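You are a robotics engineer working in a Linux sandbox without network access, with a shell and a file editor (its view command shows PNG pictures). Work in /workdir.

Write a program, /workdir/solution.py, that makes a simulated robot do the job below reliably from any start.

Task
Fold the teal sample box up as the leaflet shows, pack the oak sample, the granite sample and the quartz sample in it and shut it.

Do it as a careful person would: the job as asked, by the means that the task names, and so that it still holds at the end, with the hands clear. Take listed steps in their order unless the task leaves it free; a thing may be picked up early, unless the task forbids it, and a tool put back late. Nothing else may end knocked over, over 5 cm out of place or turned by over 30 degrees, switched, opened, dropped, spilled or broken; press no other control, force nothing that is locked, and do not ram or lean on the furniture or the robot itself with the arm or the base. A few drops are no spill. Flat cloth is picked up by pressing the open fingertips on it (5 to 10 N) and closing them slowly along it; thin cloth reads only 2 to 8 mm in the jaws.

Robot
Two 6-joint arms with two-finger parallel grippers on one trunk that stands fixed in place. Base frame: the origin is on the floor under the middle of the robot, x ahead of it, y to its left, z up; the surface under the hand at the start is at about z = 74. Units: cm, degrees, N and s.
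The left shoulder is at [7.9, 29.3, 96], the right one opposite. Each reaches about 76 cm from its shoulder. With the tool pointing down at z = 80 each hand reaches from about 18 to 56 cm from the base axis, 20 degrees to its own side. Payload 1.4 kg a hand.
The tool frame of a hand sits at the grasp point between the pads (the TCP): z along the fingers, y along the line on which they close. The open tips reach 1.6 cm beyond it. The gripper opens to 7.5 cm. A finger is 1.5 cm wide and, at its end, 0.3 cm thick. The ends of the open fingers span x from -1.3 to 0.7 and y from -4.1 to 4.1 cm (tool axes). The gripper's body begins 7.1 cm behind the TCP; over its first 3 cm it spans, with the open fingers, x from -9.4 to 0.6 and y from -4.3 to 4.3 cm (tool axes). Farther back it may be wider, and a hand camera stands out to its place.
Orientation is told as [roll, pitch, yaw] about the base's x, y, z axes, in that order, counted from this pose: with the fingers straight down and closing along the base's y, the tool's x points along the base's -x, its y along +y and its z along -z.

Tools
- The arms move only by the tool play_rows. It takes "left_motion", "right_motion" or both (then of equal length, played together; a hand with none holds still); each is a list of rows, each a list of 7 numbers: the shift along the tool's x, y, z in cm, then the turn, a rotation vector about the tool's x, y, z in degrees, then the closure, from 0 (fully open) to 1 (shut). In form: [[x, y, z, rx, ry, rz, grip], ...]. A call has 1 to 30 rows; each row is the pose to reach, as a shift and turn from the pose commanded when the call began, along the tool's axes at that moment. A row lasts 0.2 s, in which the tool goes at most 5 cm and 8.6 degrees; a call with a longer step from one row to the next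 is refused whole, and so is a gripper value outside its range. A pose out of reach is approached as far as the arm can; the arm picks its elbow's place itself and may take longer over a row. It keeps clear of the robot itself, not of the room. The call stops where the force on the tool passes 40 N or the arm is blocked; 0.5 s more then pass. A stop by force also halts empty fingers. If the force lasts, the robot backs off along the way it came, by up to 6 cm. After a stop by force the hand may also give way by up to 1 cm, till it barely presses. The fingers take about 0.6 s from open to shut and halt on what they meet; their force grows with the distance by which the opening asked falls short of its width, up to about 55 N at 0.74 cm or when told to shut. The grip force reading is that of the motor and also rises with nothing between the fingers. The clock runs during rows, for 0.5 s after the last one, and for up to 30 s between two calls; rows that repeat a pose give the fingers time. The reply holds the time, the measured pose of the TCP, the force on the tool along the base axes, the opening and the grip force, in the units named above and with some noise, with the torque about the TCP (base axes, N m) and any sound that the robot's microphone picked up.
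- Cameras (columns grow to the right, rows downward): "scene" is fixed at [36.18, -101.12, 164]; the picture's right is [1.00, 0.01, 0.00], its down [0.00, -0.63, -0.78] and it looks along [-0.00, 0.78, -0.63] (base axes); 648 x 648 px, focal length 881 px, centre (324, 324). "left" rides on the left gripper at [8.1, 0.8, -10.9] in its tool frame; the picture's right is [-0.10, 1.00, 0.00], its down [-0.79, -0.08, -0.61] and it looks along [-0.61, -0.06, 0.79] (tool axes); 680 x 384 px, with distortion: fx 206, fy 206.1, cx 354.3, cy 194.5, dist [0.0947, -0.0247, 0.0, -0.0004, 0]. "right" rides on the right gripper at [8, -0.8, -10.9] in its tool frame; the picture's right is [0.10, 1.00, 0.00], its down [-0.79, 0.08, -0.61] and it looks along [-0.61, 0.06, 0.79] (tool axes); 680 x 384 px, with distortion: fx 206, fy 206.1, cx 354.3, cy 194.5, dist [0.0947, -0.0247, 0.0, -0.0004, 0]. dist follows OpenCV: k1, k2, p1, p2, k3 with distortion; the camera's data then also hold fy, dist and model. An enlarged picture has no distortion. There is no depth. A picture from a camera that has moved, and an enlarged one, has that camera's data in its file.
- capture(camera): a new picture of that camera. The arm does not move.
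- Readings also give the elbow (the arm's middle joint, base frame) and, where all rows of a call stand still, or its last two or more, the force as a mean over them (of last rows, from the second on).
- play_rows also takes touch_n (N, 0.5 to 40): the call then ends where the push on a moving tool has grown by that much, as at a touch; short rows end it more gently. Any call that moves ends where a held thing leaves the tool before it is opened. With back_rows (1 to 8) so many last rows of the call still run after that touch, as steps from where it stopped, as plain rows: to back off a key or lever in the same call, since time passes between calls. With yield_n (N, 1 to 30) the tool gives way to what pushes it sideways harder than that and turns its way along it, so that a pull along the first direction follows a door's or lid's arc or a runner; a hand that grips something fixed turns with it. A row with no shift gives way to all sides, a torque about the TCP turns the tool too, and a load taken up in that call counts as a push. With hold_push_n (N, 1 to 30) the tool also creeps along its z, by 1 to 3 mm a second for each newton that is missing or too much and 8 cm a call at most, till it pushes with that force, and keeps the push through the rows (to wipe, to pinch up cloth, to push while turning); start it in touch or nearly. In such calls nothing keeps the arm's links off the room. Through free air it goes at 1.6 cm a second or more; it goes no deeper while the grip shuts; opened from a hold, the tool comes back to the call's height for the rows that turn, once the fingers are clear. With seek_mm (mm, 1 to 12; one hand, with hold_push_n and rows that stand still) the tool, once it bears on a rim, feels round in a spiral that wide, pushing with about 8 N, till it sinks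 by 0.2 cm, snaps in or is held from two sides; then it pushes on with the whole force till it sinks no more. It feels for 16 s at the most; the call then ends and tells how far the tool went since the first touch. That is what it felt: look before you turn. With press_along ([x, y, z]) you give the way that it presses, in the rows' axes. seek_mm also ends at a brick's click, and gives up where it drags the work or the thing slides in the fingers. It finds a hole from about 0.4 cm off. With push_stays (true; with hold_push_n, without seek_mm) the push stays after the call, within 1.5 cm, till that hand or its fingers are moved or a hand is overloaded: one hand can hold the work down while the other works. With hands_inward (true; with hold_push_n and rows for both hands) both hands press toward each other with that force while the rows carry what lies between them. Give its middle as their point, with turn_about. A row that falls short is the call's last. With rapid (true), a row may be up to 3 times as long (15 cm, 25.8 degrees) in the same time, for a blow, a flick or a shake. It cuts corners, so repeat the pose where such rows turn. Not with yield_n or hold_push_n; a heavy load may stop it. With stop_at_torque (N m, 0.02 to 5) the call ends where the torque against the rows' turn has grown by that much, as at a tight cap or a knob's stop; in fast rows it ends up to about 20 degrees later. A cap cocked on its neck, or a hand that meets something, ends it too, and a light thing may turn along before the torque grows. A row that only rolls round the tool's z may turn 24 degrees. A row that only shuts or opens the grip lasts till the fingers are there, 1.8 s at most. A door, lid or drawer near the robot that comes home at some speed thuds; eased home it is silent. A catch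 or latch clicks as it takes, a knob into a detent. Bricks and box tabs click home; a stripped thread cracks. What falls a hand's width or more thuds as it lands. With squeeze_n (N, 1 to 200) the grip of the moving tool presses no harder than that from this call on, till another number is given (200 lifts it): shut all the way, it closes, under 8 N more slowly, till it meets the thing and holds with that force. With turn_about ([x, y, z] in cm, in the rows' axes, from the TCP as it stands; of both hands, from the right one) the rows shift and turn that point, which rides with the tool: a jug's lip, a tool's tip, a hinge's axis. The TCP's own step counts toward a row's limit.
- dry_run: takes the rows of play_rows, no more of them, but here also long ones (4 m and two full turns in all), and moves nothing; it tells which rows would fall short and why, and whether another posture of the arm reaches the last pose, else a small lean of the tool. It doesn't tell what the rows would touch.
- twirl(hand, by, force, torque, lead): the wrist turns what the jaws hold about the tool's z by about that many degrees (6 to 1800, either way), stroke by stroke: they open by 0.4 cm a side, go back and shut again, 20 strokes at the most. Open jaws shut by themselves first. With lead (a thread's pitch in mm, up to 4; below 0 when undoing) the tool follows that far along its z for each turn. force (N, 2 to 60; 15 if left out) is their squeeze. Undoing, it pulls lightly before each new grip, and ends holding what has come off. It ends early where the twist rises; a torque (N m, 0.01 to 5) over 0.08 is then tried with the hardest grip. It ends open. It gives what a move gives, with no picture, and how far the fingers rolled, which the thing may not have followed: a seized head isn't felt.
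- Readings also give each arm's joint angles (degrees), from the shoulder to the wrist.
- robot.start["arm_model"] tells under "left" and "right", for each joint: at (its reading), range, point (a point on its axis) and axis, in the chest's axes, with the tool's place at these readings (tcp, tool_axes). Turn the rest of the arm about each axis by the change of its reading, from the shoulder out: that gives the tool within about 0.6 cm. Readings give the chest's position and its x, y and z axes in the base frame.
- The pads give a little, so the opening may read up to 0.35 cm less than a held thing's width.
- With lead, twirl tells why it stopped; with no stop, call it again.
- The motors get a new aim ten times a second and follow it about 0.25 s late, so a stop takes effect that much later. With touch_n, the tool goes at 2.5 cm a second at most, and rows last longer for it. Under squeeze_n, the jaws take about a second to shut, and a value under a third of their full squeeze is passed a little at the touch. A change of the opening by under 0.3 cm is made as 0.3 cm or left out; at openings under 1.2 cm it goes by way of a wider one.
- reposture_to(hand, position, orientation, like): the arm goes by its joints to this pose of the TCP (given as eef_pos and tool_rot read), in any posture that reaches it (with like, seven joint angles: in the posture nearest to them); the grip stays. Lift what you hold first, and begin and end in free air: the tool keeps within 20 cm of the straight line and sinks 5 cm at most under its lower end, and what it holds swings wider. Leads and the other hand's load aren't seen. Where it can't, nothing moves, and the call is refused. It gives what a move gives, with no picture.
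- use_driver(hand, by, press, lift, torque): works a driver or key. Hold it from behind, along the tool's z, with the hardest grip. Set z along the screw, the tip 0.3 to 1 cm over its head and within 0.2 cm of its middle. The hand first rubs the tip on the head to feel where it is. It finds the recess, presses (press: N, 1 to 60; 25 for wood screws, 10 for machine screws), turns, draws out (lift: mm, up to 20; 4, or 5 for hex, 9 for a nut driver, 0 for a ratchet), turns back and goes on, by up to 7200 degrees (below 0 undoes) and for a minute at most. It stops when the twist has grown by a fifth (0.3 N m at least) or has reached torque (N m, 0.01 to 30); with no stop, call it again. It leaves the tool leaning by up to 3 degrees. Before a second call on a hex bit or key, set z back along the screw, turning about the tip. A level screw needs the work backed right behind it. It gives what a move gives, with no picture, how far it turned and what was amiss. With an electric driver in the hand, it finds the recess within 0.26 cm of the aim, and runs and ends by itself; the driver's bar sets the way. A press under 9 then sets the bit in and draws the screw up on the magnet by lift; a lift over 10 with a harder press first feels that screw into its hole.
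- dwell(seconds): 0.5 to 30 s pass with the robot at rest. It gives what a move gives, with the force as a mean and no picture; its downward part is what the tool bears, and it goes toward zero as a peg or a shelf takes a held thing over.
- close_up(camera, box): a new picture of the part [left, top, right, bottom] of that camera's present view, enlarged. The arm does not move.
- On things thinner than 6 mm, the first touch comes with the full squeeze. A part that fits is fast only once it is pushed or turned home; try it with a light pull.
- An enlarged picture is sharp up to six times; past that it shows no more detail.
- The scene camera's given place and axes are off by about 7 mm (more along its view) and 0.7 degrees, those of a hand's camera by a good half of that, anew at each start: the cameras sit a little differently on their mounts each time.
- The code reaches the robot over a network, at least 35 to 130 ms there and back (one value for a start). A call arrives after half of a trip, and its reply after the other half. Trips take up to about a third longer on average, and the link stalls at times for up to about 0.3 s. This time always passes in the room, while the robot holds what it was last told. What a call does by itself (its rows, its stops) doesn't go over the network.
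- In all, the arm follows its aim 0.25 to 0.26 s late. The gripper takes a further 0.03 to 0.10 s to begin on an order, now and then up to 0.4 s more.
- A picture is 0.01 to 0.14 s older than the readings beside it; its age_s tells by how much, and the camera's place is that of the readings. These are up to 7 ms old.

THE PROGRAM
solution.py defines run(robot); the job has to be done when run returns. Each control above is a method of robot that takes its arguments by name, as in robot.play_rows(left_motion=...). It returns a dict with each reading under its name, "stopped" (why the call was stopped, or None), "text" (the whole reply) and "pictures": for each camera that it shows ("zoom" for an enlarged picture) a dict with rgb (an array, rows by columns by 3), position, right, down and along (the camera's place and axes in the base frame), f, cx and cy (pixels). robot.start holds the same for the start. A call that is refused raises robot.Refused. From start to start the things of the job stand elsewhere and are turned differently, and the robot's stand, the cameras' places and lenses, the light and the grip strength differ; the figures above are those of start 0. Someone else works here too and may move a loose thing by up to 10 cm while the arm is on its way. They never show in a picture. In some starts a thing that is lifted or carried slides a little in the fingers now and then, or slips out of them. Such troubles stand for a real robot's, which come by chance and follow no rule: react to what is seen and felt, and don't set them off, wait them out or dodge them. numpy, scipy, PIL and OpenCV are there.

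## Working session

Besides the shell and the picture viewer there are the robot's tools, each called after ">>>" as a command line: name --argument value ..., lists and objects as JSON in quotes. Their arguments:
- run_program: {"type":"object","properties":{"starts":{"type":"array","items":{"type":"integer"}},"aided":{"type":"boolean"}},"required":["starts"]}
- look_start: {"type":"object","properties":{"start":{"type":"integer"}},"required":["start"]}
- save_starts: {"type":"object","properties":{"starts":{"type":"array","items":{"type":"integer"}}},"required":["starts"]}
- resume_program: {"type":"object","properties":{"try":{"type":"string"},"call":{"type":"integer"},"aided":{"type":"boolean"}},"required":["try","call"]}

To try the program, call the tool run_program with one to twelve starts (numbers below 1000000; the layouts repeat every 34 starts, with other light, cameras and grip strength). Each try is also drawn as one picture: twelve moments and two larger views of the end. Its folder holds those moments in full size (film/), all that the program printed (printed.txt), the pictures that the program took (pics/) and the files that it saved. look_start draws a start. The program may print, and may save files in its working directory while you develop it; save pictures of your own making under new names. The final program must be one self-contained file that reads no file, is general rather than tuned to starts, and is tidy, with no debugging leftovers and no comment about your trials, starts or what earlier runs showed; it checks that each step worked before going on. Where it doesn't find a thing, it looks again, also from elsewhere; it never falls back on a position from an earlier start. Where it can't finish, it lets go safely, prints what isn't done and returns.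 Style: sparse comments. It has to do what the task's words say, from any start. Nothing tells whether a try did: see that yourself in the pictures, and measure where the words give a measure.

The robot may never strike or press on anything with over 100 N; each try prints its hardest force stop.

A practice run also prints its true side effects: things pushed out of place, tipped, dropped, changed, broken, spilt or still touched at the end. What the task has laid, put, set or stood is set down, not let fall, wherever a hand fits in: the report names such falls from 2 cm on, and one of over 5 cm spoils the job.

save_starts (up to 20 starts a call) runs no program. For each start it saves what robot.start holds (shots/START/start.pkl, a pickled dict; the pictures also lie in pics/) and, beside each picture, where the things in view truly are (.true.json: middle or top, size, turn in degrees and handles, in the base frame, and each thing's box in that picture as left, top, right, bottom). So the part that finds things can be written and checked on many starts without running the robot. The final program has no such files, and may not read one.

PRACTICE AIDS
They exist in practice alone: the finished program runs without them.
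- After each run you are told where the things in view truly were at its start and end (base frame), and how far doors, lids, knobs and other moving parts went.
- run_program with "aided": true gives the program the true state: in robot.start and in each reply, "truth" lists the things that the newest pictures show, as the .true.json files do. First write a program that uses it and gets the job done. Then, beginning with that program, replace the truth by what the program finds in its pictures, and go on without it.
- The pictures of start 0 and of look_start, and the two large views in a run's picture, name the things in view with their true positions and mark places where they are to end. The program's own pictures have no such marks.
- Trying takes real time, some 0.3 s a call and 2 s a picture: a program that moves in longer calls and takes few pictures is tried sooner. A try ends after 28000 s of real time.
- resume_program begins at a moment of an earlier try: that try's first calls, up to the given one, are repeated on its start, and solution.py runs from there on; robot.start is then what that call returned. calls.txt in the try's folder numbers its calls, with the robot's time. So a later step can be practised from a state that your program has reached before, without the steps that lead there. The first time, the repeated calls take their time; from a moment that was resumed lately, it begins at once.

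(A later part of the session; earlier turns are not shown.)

>>> run_program --starts '[215,209,224,210,212,213,219,231]' --aided false

```text
start 215: the program ran to its end; ended at 1427 s after 961 calls; force stops 0; side effects: none; picture: runs/103_start215/film.png
truly, at the start (base frame, cm): teal sample box middle [45.3, 16.1, 74.1], turned -174.0 degrees; oak sample middle [32.9, 43.7, 75.0], turned -72.0 degrees; teal sample box inside top [45.4, 15.9, 74.3], turned -174.0 degrees; granite sample middle [41.8, -29.2, 75.0], turned 147.0 degrees; quartz sample middle [53.2, -27.2, 75.0], turned -108.0 degrees; teal sample box right front ear middle [32.3, 25.6, 74.1], turned to -0.0 degrees (shut 90.0, open 0.0); teal sample box front wall middle [44.3, 26.7, 74.1], turned to -0.0 degrees (shut 90.0, open 0.0); teal sample box right side middle [33.3, 14.9, 74.1], turned to 0.0 degrees (shut 90.0, open 0.0); teal sample box wall top middle [44.0, 29.4, 74.1], turned to -0.0 degrees (shut 90.0, open 0.0); teal sample box inner wall middle [43.8, 32.2, 74.1], turned to 0.0 degrees (shut 90.0, open 0.0); teal sample box right lid wing middle [36.3, -5.9, 74.1], turned to 0.0 degrees (shut 90.0, open 0.0); teal sample box right back ear middle [34.3, 4.4, 74.1], turned to 0.0 degrees (shut 90.0, open 0.0); teal sample box back wall middle [46.4, 5.5, 74.1], turned to -0.0 degrees (shut 90.0, open 0.0); teal sample box left front ear middle [56.3, 27.9, 74.1], turned to -0.0 degrees (shut 90.0, open 0.0); teal sample box left side middle [57.4, 17.3, 74.1], turned to 0.0 degrees (shut 90.0, open 0.0); teal sample box lid middle [47.3, -4.5, 74.1], turned to 0.0 degrees (shut 90.0, open 0.0)
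truly, at the end (base frame, cm): teal sample box middle [34.4, 10.0, 74.1], turned -160.0 degrees; oak sample middle [34.3, 9.6, 75.3], turned 107.0 degrees; teal sample box inside top [34.5, 9.9, 74.3], turned -160.0 degrees; granite sample middle [29.1, 8.1, 75.3], turned -70.0 degrees; quartz sample middle [39.6, 11.7, 75.3], turned 109.0 degrees; teal sample box wall top middle [31.8, 17.4, 79.0], turned to 92.3 degrees (shut 90.0, open 0.0); teal sample box front wall middle [31.7, 17.7, 76.6], turned to 89.4 degrees (shut 90.0, open 0.0); teal sample box left front ear middle [38.2, 19.7, 76.6], turned to 89.6 degrees (shut 90.0, open 0.0); teal sample box inner wall middle [31.9, 17.1, 76.6], turned to 86.9 degrees (shut 90.0, open 0.0); teal sample box lid flap middle [32.1, 16.6, 76.4], turned to 85.0 degrees (shut 90.0, open 0.0); teal sample box right front ear middle [25.5, 15.1, 76.6], turned to 89.6 degrees (shut 90.0, open 0.0); teal sample box lid middle [34.7, 9.4, 78.7], turned to 94.7 degrees (shut 90.0, open 0.0); teal sample box left lid wing middle [43.0, 12.6, 76.9], turned to 98.3 degrees (shut 90.0, open 0.0); teal sample box left side middle [43.5, 13.3, 76.6], turned to 89.7 degrees (shut 90.0, open 0.0); teal sample box right lid wing middle [25.9, 6.5, 76.8], turned to 89.6 degrees (shut 90.0, open 0.0); teal sample box right side middle [25.3, 6.8, 76.6], turned to 89.7 degrees (shut 90.0, open 0.0)
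truly, parts that move: teal sample box right front ear turns from 90 (shut) to 0 (open) degrees: -0 at the start, -78.9 to 172 on the way, 89.6 at the end; teal sample box front wall turns from 90 (shut) to 0 (open) degrees: -0 at the start, -0.1 to 90 on the way, 89.4 at the end; teal sample box right side turns from 90 (shut) to 0 (open) degrees: 0 at the start, 0 to 161.4 on the way, 89.7 at the end; teal sample box wall top turns from 90 (shut) to 0 (open) degrees: -0 at the start, -0.6 to 97.3 on the way, 92.3 at the end; teal sample box inner wall turns from 90 (shut) to 0 (open) degrees: 0 at the start, 0 to 110.1 on the way, 86.9 at the end; teal sample box right lid wing turns from 90 (shut) to 0 (open) degrees: 0 at the start, 0 to 172 on the way, 89.6 at the end; teal sample box right back ear turns from 90 (shut) to 0 (open) degrees: 0 at the start, -78.9 to 172 on the way, 89.6 at the end; teal sample box back wall turns from 90 (shut) to 0 (open) degrees: -0 at the start, -0.6 to 90.6 on the way, 87.6 at the end
The box is folded, packed and shut.

start 209: the program ran to its end; ended at 1240 s after 824 calls; force stops 0; side effects: none; picture: runs/103_start209/film.png
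truly, at the start (base frame, cm): teal sample box middle [36.0, 3.3, 74.1], turned 34.0 degrees; oak sample middle [51.1, 39.6, 75.0], turned -116.0 degrees; teal sample box inside top [35.9, 3.4, 74.3], turned 34.0 degrees; granite sample middle [28.7, -29.3, 75.0], turned -96.0 degrees; quartz sample middle [19.8, -26.9, 75.0], turned 119.0 degrees; teal sample box back wall middle [30.0, 12.1, 74.1], turned to -0.0 degrees (shut 90.0, open 0.0); teal sample box left front ear middle [31.9, -12.4, 74.1], turned to -0.0 degrees (shut 90.0, open 0.0); teal sample box right back ear middle [40.1, 18.8, 74.1], turned to 0.0 degrees (shut 90.0, open 0.0); teal sample box lid middle [24.4, 20.5, 74.1], turned to -0.0 degrees (shut 90.0, open 0.0); teal sample box left back ear middle [20.0, 5.3, 74.1], turned to 0.0 degrees (shut 90.0, open 0.0); teal sample box right side middle [46.0, 10.1, 74.1], turned to 0.0 degrees (shut 90.0, open 0.0); teal sample box left side middle [25.9, -3.5, 74.1], turned to 0.0 degrees (shut 90.0, open 0.0); teal sample box right lid wing middle [33.4, 26.9, 74.1], turned to 0.0 degrees (shut 90.0, open 0.0); teal sample box left lid wing middle [15.0, 14.5, 74.1], turned to 0.0 degrees (shut 90.0, open 0.0); teal sample box front wall middle [41.9, -5.5, 74.1], turned to -0.0 degrees (shut 90.0, open 0.0); teal sample box wall top middle [43.5, -7.8, 74.1], turned to -0.0 degrees (shut 90.0, open 0.0)
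truly, at the end (base frame, cm): teal sample box middle [32.8, -12.1, 74.1], turned -10.0 degrees; oak sample middle [32.4, -12.7, 75.3], turned 80.0 degrees; teal sample box inside top [32.8, -11.9, 74.3], turned -10.0 degrees; granite sample middle [27.6, -10.5, 75.3], turned -100.0 degrees; quartz sample middle [38.3, -12.4, 75.3], turned 79.0 degrees; teal sample box wall top middle [31.4, -19.8, 79.0], turned to 92.3 degrees (shut 90.0, open 0.0); teal sample box front wall middle [31.3, -20.1, 76.6], turned to 89.4 degrees (shut 90.0, open 0.0); teal sample box inner wall middle [31.5, -19.4, 76.6], turned to 86.8 degrees (shut 90.0, open 0.0); teal sample box right front ear middle [38.0, -21.0, 76.6], turned to 89.6 degrees (shut 90.0, open 0.0); teal sample box lid flap middle [31.5, -19.0, 76.4], turned to 85.0 degrees (shut 90.0, open 0.0); teal sample box left front ear middle [24.8, -18.6, 76.6], turned to 89.6 degrees (shut 90.0, open 0.0); teal sample box lid middle [32.9, -11.4, 78.7], turned to 94.7 degrees (shut 90.0, open 0.0); teal sample box right lid wing middle [41.7, -13.2, 76.8], turned to 95.6 degrees (shut 90.0, open 0.0); teal sample box right side middle [42.3, -13.8, 76.6], turned to 89.7 degrees (shut 90.0, open 0.0); teal sample box left lid wing middle [23.8, -10.0, 76.8], turned to 89.5 degrees (shut 90.0, open 0.0); teal sample box left side middle [23.3, -10.4, 76.6], turned to 89.7 degrees (shut 90.0, open 0.0)
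truly, parts that move: teal sample box back wall turns from 90 (shut) to 0 (open) degrees: -0 at the start, -0.7 to 90.6 on the way, 87.6 at the end; teal sample box left front ear turns from 90 (shut) to 0 (open) degrees: -0 at the start, -41.6 to 172 on the way, 89.6 at the end; teal sample box right back ear turns from 90 (shut) to 0 (open) degrees: 0 at the start, -73 to 172 on the way, 89.4 at the end; teal sample box lid turns from 90 (shut) to 0 (open) degrees: -0 at the start, -0.2 to 94.9 on the way, 94.7 at the end; teal sample box left back ear turns from 90 (shut) to 0 (open) degrees: 0 at the start, -49.6 to 172 on the way, 89.7 at the end; teal sample box right side turns from 90 (shut) to 0 (open) degrees: 0 at the start, 0 to 160.2 on the way, 89.7 at the end; teal sample box left side turns from 90 (shut) to 0 (open) degrees: 0 at the start, 0 to 152 on the way, 89.7 at the end; teal sample box right lid wing turns from 90 (shut) to 0 (open) degrees: 0 at the start, 0 to 172 on the way, 95.6 at the end
The box is folded, packed and shut.

start 224: the program ran to its end; ended at 1942 s after 1248 calls; force stops 1, the hardest at 42 N; side effects: none; picture: runs/103_start224/film.png
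truly, at the start (base frame, cm): teal sample box middle [50.4, -12.8, 74.1], turned -34.0 degrees; oak sample middle [46.7, 26.6, 75.0], turned 48.0 degrees; teal sample box inside top [50.5, -12.7, 74.3], turned -34.0 degrees; granite sample middle [49.9, -46.5, 75.0], turned 25.0 degrees; quartz sample middle [64.8, -45.1, 75.0], turned 69.0 degrees; teal sample box left side middle [40.3, -6.1, 74.1], turned to 0.0 degrees (shut 90.0, open 0.0); teal sample box left front ear middle [34.3, -15.1, 74.1], turned to -0.0 degrees (shut 90.0, open 0.0); teal sample box left back ear middle [46.2, 2.7, 74.1], turned to 0.0 degrees (shut 90.0, open 0.0); teal sample box inner wall middle [41.4, -26.3, 74.1], turned to -0.0 degrees (shut 90.0, open 0.0); teal sample box wall top middle [42.9, -24.0, 74.1], turned to -0.0 degrees (shut 90.0, open 0.0); teal sample box front wall middle [44.5, -21.7, 74.1], turned to -0.0 degrees (shut 90.0, open 0.0); teal sample box left lid wing middle [52.8, 10.8, 74.1], turned to 0.0 degrees (shut 90.0, open 0.0); teal sample box back wall middle [56.3, -4.0, 74.1], turned to -0.0 degrees (shut 90.0, open 0.0); teal sample box right front ear middle [54.5, -28.5, 74.1], turned to -0.0 degrees (shut 90.0, open 0.0); teal sample box lid middle [61.9, 4.4, 74.1], turned to 0.0 degrees (shut 90.0, open 0.0); teal sample box right side middle [60.5, -19.6, 74.1], turned to 0.0 degrees (shut 90.0, open 0.0)
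truly, at the end (base frame, cm): teal sample box middle [40.5, -3.1, 74.1], turned -6.0 degrees; oak sample middle [41.1, -2.8, 75.3], turned -96.0 degrees; teal sample box inside top [40.5, -2.9, 74.3], turned -6.0 degrees; granite sample middle [35.2, -2.4, 75.3], turned 85.0 degrees; quartz sample middle [46.0, -2.8, 75.3], turned -96.0 degrees; teal sample box wall top middle [39.7, -10.9, 79.0], turned to 92.3 degrees (shut 90.0, open 0.0); teal sample box left front ear middle [33.0, -10.2, 76.6], turned to 89.6 degrees (shut 90.0, open 0.0); teal sample box front wall middle [39.7, -11.2, 76.6], turned to 89.4 degrees (shut 90.0, open 0.0); teal sample box inner wall middle [39.8, -10.5, 76.6], turned to 86.9 degrees (shut 90.0, open 0.0); teal sample box lid flap middle [39.8, -10.1, 76.4], turned to 84.9 degrees (shut 90.0, open 0.0); teal sample box right front ear middle [46.4, -11.5, 76.5], turned to 89.6 degrees (shut 90.0, open 0.0); teal sample box left back ear middle [34.4, 5.4, 76.6], turned to 89.6 degrees (shut 90.0, open 0.0); teal sample box back wall middle [41.3, 5.1, 76.6], turned to 87.6 degrees (shut 90.0, open 0.0); teal sample box lid middle [40.6, -2.4, 78.7], turned to 94.8 degrees (shut 90.0, open 0.0); teal sample box left side middle [30.9, -2.1, 76.6], turned to 89.7 degrees (shut 90.0, open 0.0); teal sample box left lid wing middle [31.4, -1.7, 76.8], turned to 89.6 degrees (shut 90.0, open 0.0)
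truly, parts that move: teal sample box left side turns from 90 (shut) to 0 (open) degrees: 0 at the start, 0 to 160.4 on the way, 89.7 at the end; teal sample box left front ear turns from 90 (shut) to 0 (open) degrees: -0 at the start, -73.3 to 172 on the way, 89.6 at the end; teal sample box left back ear turns from 90 (shut) to 0 (open) degrees: 0 at the start, -76.9 to 172 on the way, 89.6 at the end; teal sample box inner wall turns from 90 (shut) to 0 (open) degrees: -0 at the start, -0.1 to 110.4 on the way, 86.9 at the end; teal sample box wall top turns from 90 (shut) to 0 (open) degrees: -0 at the start, -0 to 98 on the way, 92.3 at the end; teal sample box front wall turns from 90 (shut) to 0 (open) degrees: -0 at the start, -0.1 to 91.4 on the way, 89.4 at the end; teal sample box left lid wing turns from 90 (shut) to 0 (open) degrees: 0 at the start, 0 to 170.7 on the way, 89.6 at the end; teal sample box back wall turns from 90 (shut) to 0 (open) degrees: -0 at the start, -0.6 to 90.6 on the way, 87.6 at the end
The box is folded, packed and shut.

start 210: the program ran to its end; ended at 1287 s after 790 calls; force stops 0; side effects: none; picture: runs/103_start210/film.png
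truly, at the start (base frame, cm): teal sample box middle [46.3, 7.2, 74.1], turned 150.0 degrees; oak sample middle [53.1, 34.3, 75.0], turned -52.0 degrees; teal sample box inside top [46.2, 7.1, 74.3], turned 150.0 degrees; granite sample middle [56.0, -32.0, 75.0], turned -168.0 degrees; quartz sample middle [44.4, -48.7, 75.0], turned 25.0 degrees; teal sample box right back ear middle [30.6, 4.0, 74.1], turned to 0.0 degrees (shut 90.0, open 0.0); teal sample box right side middle [35.8, 13.2, 74.1], turned to 0.0 degrees (shut 90.0, open 0.0); teal sample box back wall middle [41.1, -2.0, 74.1], turned to -0.0 degrees (shut 90.0, open 0.0); teal sample box right lid wing middle [26.3, -5.6, 74.1], turned to 0.0 degrees (shut 90.0, open 0.0); teal sample box right front ear middle [41.1, 22.6, 74.1], turned to -0.0 degrees (shut 90.0, open 0.0); teal sample box lid flap middle [31.3, -19.2, 74.1], turned to 0.0 degrees (shut 90.0, open 0.0); teal sample box lid middle [36.1, -10.8, 74.1], turned to 0.0 degrees (shut 90.0, open 0.0); teal sample box front wall middle [51.6, 16.5, 74.1], turned to -0.0 degrees (shut 90.0, open 0.0); teal sample box wall top middle [53.0, 18.9, 74.1], turned to -0.0 degrees (shut 90.0, open 0.0); teal sample box left lid wing middle [45.6, -16.5, 74.1], turned to 0.0 degrees (shut 90.0, open 0.0); teal sample box left back ear middle [51.6, -7.9, 74.1], turned to 0.0 degrees (shut 90.0, open 0.0)
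truly, at the end (base frame, cm): teal sample box middle [34.8, 10.6, 74.1], turned -161.0 degrees; oak sample middle [34.6, 10.1, 75.3], turned -68.0 degrees; teal sample box inside top [34.9, 10.4, 74.3], turned -161.0 degrees; granite sample middle [29.6, 8.8, 75.3], turned -71.0 degrees; quartz sample middle [40.4, 11.6, 75.3], turned 108.0 degrees; teal sample box wall top middle [32.2, 18.0, 79.0], turned to 92.4 degrees (shut 90.0, open 0.0); teal sample box front wall middle [32.1, 18.3, 76.6], turned to 89.4 degrees (shut 90.0, open 0.0); teal sample box left front ear middle [38.6, 20.2, 76.6], turned to 89.6 degrees (shut 90.0, open 0.0); teal sample box inner wall middle [32.4, 17.6, 76.6], turned to 86.7 degrees (shut 90.0, open 0.0); teal sample box lid flap middle [32.5, 17.2, 76.4], turned to 85.0 degrees (shut 90.0, open 0.0); teal sample box right front ear middle [25.9, 15.8, 76.6], turned to 89.6 degrees (shut 90.0, open 0.0); teal sample box lid middle [35.1, 9.9, 78.7], turned to 94.7 degrees (shut 90.0, open 0.0); teal sample box left side middle [44.0, 13.7, 76.6], turned to 89.7 degrees (shut 90.0, open 0.0); teal sample box left lid wing middle [43.5, 13.1, 76.8], turned to 94.3 degrees (shut 90.0, open 0.0); teal sample box right lid wing middle [26.3, 7.1, 76.8], turned to 89.9 degrees (shut 90.0, open 0.0); teal sample box right side middle [25.7, 7.4, 76.6], turned to 89.7 degrees (shut 90.0, open 0.0)
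truly, parts that move: teal sample box right back ear turns from 90 (shut) to 0 (open) degrees: 0 at the start, -78.6 to 172 on the way, 89.7 at the end; teal sample box right side turns from 90 (shut) to 0 (open) degrees: 0 at the start, 0 to 160.9 on the way, 89.7 at the end; teal sample box back wall turns from 90 (shut) to 0 (open) degrees: -0 at the start, -0.5 to 90.6 on the way, 87.6 at the end; teal sample box right lid wing turns from 90 (shut) to 0 (open) degrees: 0 at the start, 0 to 172 on the way, 89.9 at the end; teal sample box right front ear turns from 90 (shut) to 0 (open) degrees: -0 at the start, -78.6 to 172 on the way, 89.6 at the end; teal sample box lid flap turns from 90 (shut) to 0 (open) degrees: 0 at the start, 0 to 130.7 on the way, 85 at the end; teal sample box lid turns from 90 (shut) to 0 (open) degrees: 0 at the start, -0.2 to 94.9 on the way, 94.7 at the end; teal sample box front wall turns from 90 (shut) to 0 (open) degrees: -0 at the start, -0.1 to 90 on the way, 89.4 at the end
The box is folded, packed and shut.

start 212: the program ran to its end; ended at 1202 s after 749 calls; force stops 0; side effects: none; picture: runs/103_start212/film.png
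truly, at the start (base frame, cm): teal sample box middle [39.7, -6.2, 74.1], turned 19.0 degrees; oak sample middle [42.5, 39.8, 75.0], turned 29.0 degrees; teal sample box inside top [39.6, -6.1, 74.3], turned 19.0 degrees; granite sample middle [29.1, -35.7, 75.0], turned -39.0 degrees; quartz sample middle [47.7, -37.5, 75.0], turned -124.0 degrees; teal sample box left front ear middle [31.7, -20.3, 74.1], turned to -0.0 degrees (shut 90.0, open 0.0); teal sample box left back ear middle [24.8, -0.2, 74.1], turned to 0.0 degrees (shut 90.0, open 0.0); teal sample box left lid wing middle [22.4, 10.1, 74.1], turned to 0.0 degrees (shut 90.0, open 0.0); teal sample box back wall middle [36.2, 3.8, 74.1], turned to -0.0 degrees (shut 90.0, open 0.0); teal sample box wall top middle [44.0, -18.9, 74.1], turned to -0.0 degrees (shut 90.0, open 0.0); teal sample box inner wall middle [44.9, -21.5, 74.1], turned to -0.0 degrees (shut 90.0, open 0.0); teal sample box front wall middle [43.1, -16.3, 74.1], turned to -0.0 degrees (shut 90.0, open 0.0); teal sample box lid middle [33.0, 13.4, 74.1], turned to 0.0 degrees (shut 90.0, open 0.0); teal sample box left side middle [28.2, -10.2, 74.1], turned to 0.0 degrees (shut 90.0, open 0.0); teal sample box lid flap middle [29.8, 22.5, 74.1], turned to 0.0 degrees (shut 90.0, open 0.0); teal sample box right lid wing middle [43.3, 17.3, 74.1], turned to 0.0 degrees (shut 90.0, open 0.0)
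truly, at the end (base frame, cm): teal sample box middle [37.7, -2.1, 74.1], turned -4.0 degrees; oak sample middle [37.2, -2.3, 75.3], turned -95.0 degrees; teal sample box inside top [37.7, -2.0, 74.3], turned -4.0 degrees; granite sample middle [32.1, -0.9, 75.3], turned 86.0 degrees; quartz sample middle [43.0, -2.4, 75.3], turned -94.0 degrees; teal sample box wall top middle [37.1, -10.0, 79.0], turned to 92.1 degrees (shut 90.0, open 0.0); teal sample box left front ear middle [30.4, -9.5, 76.6], turned to 89.6 degrees (shut 90.0, open 0.0); teal sample box front wall middle [37.1, -10.3, 76.6], turned to 89.4 degrees (shut 90.0, open 0.0); teal sample box inner wall middle [37.2, -9.6, 76.6], turned to 87.1 degrees (shut 90.0, open 0.0); teal sample box lid flap middle [37.2, -9.1, 76.4], turned to 84.9 degrees (shut 90.0, open 0.0); teal sample box right front ear middle [43.9, -10.4, 76.6], turned to 89.6 degrees (shut 90.0, open 0.0); teal sample box left back ear middle [31.3, 6.2, 76.6], turned to 89.5 degrees (shut 90.0, open 0.0); teal sample box back wall middle [38.2, 6.1, 76.6], turned to 87.6 degrees (shut 90.0, open 0.0); teal sample box lid middle [37.7, -1.4, 78.7], turned to 94.8 degrees (shut 90.0, open 0.0); teal sample box right back ear middle [45.1, 5.2, 76.6], turned to 89.4 degrees (shut 90.0, open 0.0); teal sample box left side middle [28.0, -1.5, 76.6], turned to 89.7 degrees (shut 90.0, open 0.0)
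truly, parts that move: teal sample box left front ear turns from 90 (shut) to 0 (open) degrees: -0 at the start, -78.9 to 172 on the way, 89.6 at the end; teal sample box left back ear turns from 90 (shut) to 0 (open) degrees: 0 at the start, -78.9 to 172 on the way, 89.5 at the end; teal sample box left lid wing turns from 90 (shut) to 0 (open) degrees: 0 at the start, 0 to 172 on the way, 89.6 at the end; teal sample box back wall turns from 90 (shut) to 0 (open) degrees: -0 at the start, -0.6 to 90.6 on the way, 87.6 at the end; teal sample box wall top turns from 90 (shut) to 0 (open) degrees: -0 at the start, -0 to 97.5 on the way, 92.1 at the end; teal sample box inner wall turns from 90 (shut) to 0 (open) degrees: -0 at the start, -0.1 to 109.8 on the way, 87.1 at the end; teal sample box front wall turns from 90 (shut) to 0 (open) degrees: -0 at the start, -0.1 to 90 on the way, 89.4 at the end; teal sample box lid turns from 90 (shut) to 0 (open) degrees: 0 at the start, -0.2 to 94.9 on the way, 94.8 at the end
The box is folded, packed and shut.

start 213: the program ran to its end; ended at 1704 s after 1065 calls; force stops 0; side effects: none; picture: runs/103_start213/film.png
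truly, at the start (base frame, cm): teal sample box middle [42.9, 0.2, 74.1], turned -9.0 degrees; oak sample middle [58.1, 39.3, 75.0], turned -45.0 degrees; teal sample box inside top [42.9, 0.4, 74.3], turned -9.0 degrees; granite sample middle [32.7, -28.3, 75.0], turned 98.0 degrees; quartz sample middle [56.2, -25.7, 75.0], turned 171.0 degrees; teal sample box left front ear middle [29.2, -8.4, 74.1], turned to -0.0 degrees (shut 90.0, open 0.0); teal sample box left back ear middle [32.7, 12.6, 74.1], turned to 0.0 degrees (shut 90.0, open 0.0); teal sample box left side middle [30.9, 2.2, 74.1], turned to 0.0 degrees (shut 90.0, open 0.0); teal sample box inner wall middle [40.2, -15.7, 74.1], turned to -0.0 degrees (shut 90.0, open 0.0); teal sample box wall top middle [40.7, -13.0, 74.1], turned to -0.0 degrees (shut 90.0, open 0.0); teal sample box front wall middle [41.1, -10.3, 74.1], turned to -0.0 degrees (shut 90.0, open 0.0); teal sample box left lid wing middle [35.4, 22.8, 74.1], turned to 0.0 degrees (shut 90.0, open 0.0); teal sample box back wall middle [44.6, 10.7, 74.1], turned to -0.0 degrees (shut 90.0, open 0.0); teal sample box lid middle [46.3, 20.6, 74.1], turned to 0.0 degrees (shut 90.0, open 0.0); teal sample box right front ear middle [53.1, -12.4, 74.1], turned to -0.0 degrees (shut 90.0, open 0.0); teal sample box right side middle [54.8, -1.8, 74.1], turned to 0.0 degrees (shut 90.0, open 0.0)
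truly, at the end (base frame, cm): teal sample box middle [32.7, -10.5, 74.1], turned -13.0 degrees; oak sample middle [32.4, -10.5, 75.3], turned -106.0 degrees; teal sample box inside top [32.7, -10.4, 74.3], turned -13.0 degrees; granite sample middle [27.6, -8.5, 75.3], turned 77.0 degrees; quartz sample middle [38.1, -11.3, 75.3], turned -103.0 degrees; teal sample box wall top middle [30.9, -18.2, 79.0], turned to 92.4 degrees (shut 90.0, open 0.0); teal sample box front wall middle [30.8, -18.5, 76.6], turned to 89.4 degrees (shut 90.0, open 0.0); teal sample box inner wall middle [31.0, -17.8, 76.6], turned to 86.8 degrees (shut 90.0, open 0.0); teal sample box lid flap middle [31.1, -17.4, 76.4], turned to 84.9 degrees (shut 90.0, open 0.0); teal sample box left front ear middle [24.3, -16.6, 76.6], turned to 89.6 degrees (shut 90.0, open 0.0); teal sample box lid middle [32.9, -9.9, 78.7], turned to 94.8 degrees (shut 90.0, open 0.0); teal sample box right side middle [42.1, -12.8, 76.6], turned to 89.7 degrees (shut 90.0, open 0.0); teal sample box right lid wing middle [41.6, -12.2, 76.8], turned to 96.0 degrees (shut 90.0, open 0.0); teal sample box left lid wing middle [23.8, -7.9, 76.8], turned to 89.6 degrees (shut 90.0, open 0.0); teal sample box left side middle [23.3, -8.3, 76.6], turned to 89.7 degrees (shut 90.0, open 0.0); teal sample box right back ear middle [41.2, -4.5, 76.6], turned to 89.5 degrees (shut 90.0, open 0.0)
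truly, parts that move: teal sample box left front ear turns from 90 (shut) to 0 (open) degrees: -0 at the start, -78.6 to 172 on the way, 89.6 at the end; teal sample box left back ear turns from 90 (shut) to 0 (open) degrees: 0 at the start, -78.6 to 172 on the way, 89.5 at the end; teal sample box left side turns from 90 (shut) to 0 (open) degrees: 0 at the start, 0 to 160.9 on the way, 89.7 at the end; teal sample box inner wall turns from 90 (shut) to 0 (open) degrees: -0 at the start, -0.1 to 110 on the way, 86.8 at the end; teal sample box wall top turns from 90 (shut) to 0 (open) degrees: -0 at the start, -0 to 97.3 on the way, 92.4 at the end; teal sample box front wall turns from 90 (shut) to 0 (open) degrees: -0 at the start, -0.1 to 90 on the way, 89.4 at the end; teal sample box left lid wing turns from 90 (shut) to 0 (open) degrees: 0 at the start, 0 to 163.2 on the way, 89.6 at the end; teal sample box back wall turns from 90 (shut) to 0 (open) degrees: -0 at the start, -0.6 to 90.6 on the way, 87.6 at the end
The box is folded, packed and shut.

start 219: the program ran to its end; ended at 1624 s after 1032 calls; force stops 0; side effects: none; picture: runs/103_start219/film.png
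truly, at the start (base frame, cm): teal sample box middle [47.0, 0.3, 74.1], turned -7.0 degrees; oak sample middle [48.0, 42.8, 75.0], turned -56.0 degrees; teal sample box inside top [47.0, 0.4, 74.3], turned -7.0 degrees; granite sample middle [40.5, -28.5, 75.0], turned -171.0 degrees; quartz sample middle [57.1, -25.8, 75.0], turned -97.0 degrees; teal sample box left back ear middle [36.3, 12.3, 74.1], turned to 0.0 degrees (shut 90.0, open 0.0); teal sample box left front ear middle [33.6, -8.8, 74.1], turned to -0.0 degrees (shut 90.0, open 0.0); teal sample box inner wall middle [44.9, -15.8, 74.1], turned to 0.0 degrees (shut 90.0, open 0.0); teal sample box wall top middle [45.2, -13.0, 74.1], turned to -0.0 degrees (shut 90.0, open 0.0); teal sample box left lid wing middle [38.7, 22.6, 74.1], turned to 0.0 degrees (shut 90.0, open 0.0); teal sample box front wall middle [45.6, -10.3, 74.1], turned to -0.0 degrees (shut 90.0, open 0.0); teal sample box left side middle [34.9, 1.8, 74.1], turned to 0.0 degrees (shut 90.0, open 0.0); teal sample box back wall middle [48.3, 10.8, 74.1], turned to -0.0 degrees (shut 90.0, open 0.0); teal sample box lid middle [49.6, 20.8, 74.1], turned to 0.0 degrees (shut 90.0, open 0.0); teal sample box right front ear middle [57.6, -11.9, 74.1], turned to -0.0 degrees (shut 90.0, open 0.0); teal sample box lid flap middle [50.8, 30.4, 74.1], turned to 0.0 degrees (shut 90.0, open 0.0)
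truly, at the end (base frame, cm): teal sample box middle [33.9, -10.0, 74.1], turned -14.0 degrees; oak sample middle [33.4, -10.9, 75.3], turned -104.0 degrees; teal sample box inside top [34.0, -9.8, 74.3], turned -14.0 degrees; granite sample middle [28.6, -8.4, 75.3], turned -104.0 degrees; quartz sample middle [39.4, -10.4, 75.3], turned 76.0 degrees; teal sample box wall top middle [32.1, -17.6, 79.0], turned to 92.6 degrees (shut 90.0, open 0.0); teal sample box front wall middle [32.0, -17.9, 76.6], turned to 89.4 degrees (shut 90.0, open 0.0); teal sample box inner wall middle [32.1, -17.2, 76.6], turned to 86.6 degrees (shut 90.0, open 0.0); teal sample box lid flap middle [32.3, -16.8, 76.4], turned to 84.8 degrees (shut 90.0, open 0.0); teal sample box left front ear middle [25.5, -16.0, 76.6], turned to 89.6 degrees (shut 90.0, open 0.0); teal sample box lid middle [34.1, -9.3, 78.7], turned to 94.8 degrees (shut 90.0, open 0.0); teal sample box right side middle [43.3, -12.3, 76.6], turned to 90.3 degrees (shut 90.0, open 0.0); teal sample box right lid wing middle [42.8, -11.6, 76.8], turned to 96.5 degrees (shut 90.0, open 0.0); teal sample box left side middle [24.5, -7.6, 76.6], turned to 89.7 degrees (shut 90.0, open 0.0); teal sample box left lid wing middle [25.1, -7.3, 76.8], turned to 89.9 degrees (shut 90.0, open 0.0); teal sample box right back ear middle [42.5, -4.0, 76.6], turned to 89.5 degrees (shut 90.0, open 0.0)
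truly, parts that move: teal sample box left back ear turns from 90 (shut) to 0 (open) degrees: 0 at the start, -77.9 to 172 on the way, 89.5 at the end; teal sample box left front ear turns from 90 (shut) to 0 (open) degrees: -0 at the start, -77.9 to 172 on the way, 89.6 at the end; teal sample box inner wall turns from 90 (shut) to 0 (open) degrees: 0 at the start, -0.1 to 109.7 on the way, 86.6 at the end; teal sample box wall top turns from 90 (shut) to 0 (open) degrees: -0 at the start, -0.1 to 96.9 on the way, 92.6 at the end; teal sample box left lid wing turns from 90 (shut) to 0 (open) degrees: 0 at the start, 0 to 172 on the way, 89.9 at the end; teal sample box front wall turns from 90 (shut) to 0 (open) degrees: -0 at the start, -0.1 to 90 on the way, 89.4 at the end; teal sample box left side turns from 90 (shut) to 0 (open) degrees: 0 at the start, 0 to 160.7 on the way, 89.7 at the end; teal sample box back wall turns from 90 (shut) to 0 (open) degrees: -0 at the start, -0.3 to 90.6 on the way, 87.6 at the end
The box is folded, packed and shut.

start 231: the program ran to its end; ended at 1581 s after 964 calls; force stops 0; side effects: none; picture: runs/103_start231/film.png
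truly, at the start (base frame, cm): teal sample box middle [49.2, -20.6, 74.1], turned 21.0 degrees; oak sample middle [49.8, 27.7, 75.0], turned -109.0 degrees; teal sample box inside top [49.2, -20.4, 74.3], turned 21.0 degrees; granite sample middle [40.7, -44.2, 75.0], turned -21.0 degrees; quartz sample middle [56.4, -46.5, 75.0], turned 145.0 degrees; teal sample box left lid wing middle [31.3, -4.9, 74.1], turned to 0.0 degrees (shut 90.0, open 0.0); teal sample box left side middle [37.9, -24.9, 74.1], turned to 0.0 degrees (shut 90.0, open 0.0); teal sample box lid flap middle [38.3, 7.8, 74.1], turned to 0.0 degrees (shut 90.0, open 0.0); teal sample box lid middle [41.8, -1.2, 74.1], turned to 0.0 degrees (shut 90.0, open 0.0); teal sample box left back ear middle [34.1, -15.1, 74.1], turned to 0.0 degrees (shut 90.0, open 0.0); teal sample box left front ear middle [41.8, -35.0, 74.1], turned to -0.0 degrees (shut 90.0, open 0.0); teal sample box back wall middle [45.4, -10.7, 74.1], turned to -0.0 degrees (shut 90.0, open 0.0); teal sample box front wall middle [53.0, -30.5, 74.1], turned to -0.0 degrees (shut 90.0, open 0.0); teal sample box wall top middle [54.0, -33.1, 74.1], turned to -0.0 degrees (shut 90.0, open 0.0); teal sample box right lid wing middle [52.0, 3.0, 74.1], turned to 0.0 degrees (shut 90.0, open 0.0); teal sample box inner wall middle [55.0, -35.7, 74.1], turned to -0.0 degrees (shut 90.0, open 0.0)
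truly, at the end (base frame, cm): teal sample box middle [37.7, -2.7, 74.1], turned -7.0 degrees; oak sample middle [37.1, -2.6, 75.3], turned -100.0 degrees; teal sample box inside top [37.8, -2.5, 74.3], turned -7.0 degrees; granite sample middle [32.2, -1.8, 75.3], turned 83.0 degrees; quartz sample middle [42.9, -3.2, 75.3], turned -97.0 degrees; teal sample box wall top middle [36.8, -10.5, 79.0], turned to 92.7 degrees (shut 90.0, open 0.0); teal sample box front wall middle [36.8, -10.8, 76.6], turned to 89.4 degrees (shut 90.0, open 0.0); teal sample box left front ear middle [30.1, -9.7, 76.6], turned to 89.6 degrees (shut 90.0, open 0.0); teal sample box inner wall middle [36.9, -10.1, 76.6], turned to 86.5 degrees (shut 90.0, open 0.0); teal sample box lid flap middle [36.9, -9.7, 76.4], turned to 85.0 degrees (shut 90.0, open 0.0); teal sample box left back ear middle [31.8, 5.9, 76.6], turned to 89.7 degrees (shut 90.0, open 0.0); teal sample box back wall middle [38.7, 5.5, 76.6], turned to 87.7 degrees (shut 90.0, open 0.0); teal sample box lid middle [37.8, -2.0, 78.7], turned to 94.7 degrees (shut 90.0, open 0.0); teal sample box left side middle [28.1, -1.6, 76.6], turned to 89.7 degrees (shut 90.0, open 0.0); teal sample box left lid wing middle [28.6, -1.2, 76.8], turned to 89.3 degrees (shut 90.0, open 0.0); teal sample box right back ear middle [45.5, 4.3, 76.6], turned to 89.7 degrees (shut 90.0, open 0.0)
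truly, parts that move: teal sample box left lid wing turns from 90 (shut) to 0 (open) degrees: 0 at the start, 0 to 172 on the way, 89.3 at the end; teal sample box left side turns from 90 (shut) to 0 (open) degrees: 0 at the start, 0 to 161.4 on the way, 89.7 at the end; teal sample box lid flap turns from 90 (shut) to 0 (open) degrees: 0 at the start, 0 to 132.5 on the way, 85 at the end; teal sample box lid turns from 90 (shut) to 0 (open) degrees: 0 at the start, -0.3 to 94.9 on the way, 94.7 at the end; teal sample box left back ear turns from 90 (shut) to 0 (open) degrees: 0 at the start, -78.9 to 172 on the way, 89.7 at the end; teal sample box left front ear turns from 90 (shut) to 0 (open) degrees: -0 at the start, -78.9 to 172 on the way, 89.6 at the end; teal sample box back wall turns from 90 (shut) to 0 (open) degrees: -0 at the start, -0.4 to 90.6 on the way, 87.7 at the end; teal sample box front wall turns from 90 (shut) to 0 (open) degrees: -0 at the start, -0.1 to 90 on the way, 89.4 at the end
The box is folded, packed and shut.
```

```bash
cd /workdir; cmp solution.py old/clean_103.py && echo same; ls runs/103_start224 runs/103_start224/film; grep -niE 'thud|left the tool|slip|stopped' runs/103_start*/calls.txt | head -30; head -5 runs/103_start224/calls.txt
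```

```text
same
runs/103_start224:
calls.txt
film
film.png
pics
printed.txt
solution.py

runs/103_start224/film:
00_0s.png
01_54s.png
02_111s.png
03_186s.png
04_296s.png
05_462s.png
06_636s.png
07_835s.png
08_1033s.png
09_1294s.png
10_1592s.png
11_1942s.png
1 3.2 s play_rows
2 3.3 s close_up
3 3.4 s close_up
4 3.5 s close_up
5 3.6 s close_up
```

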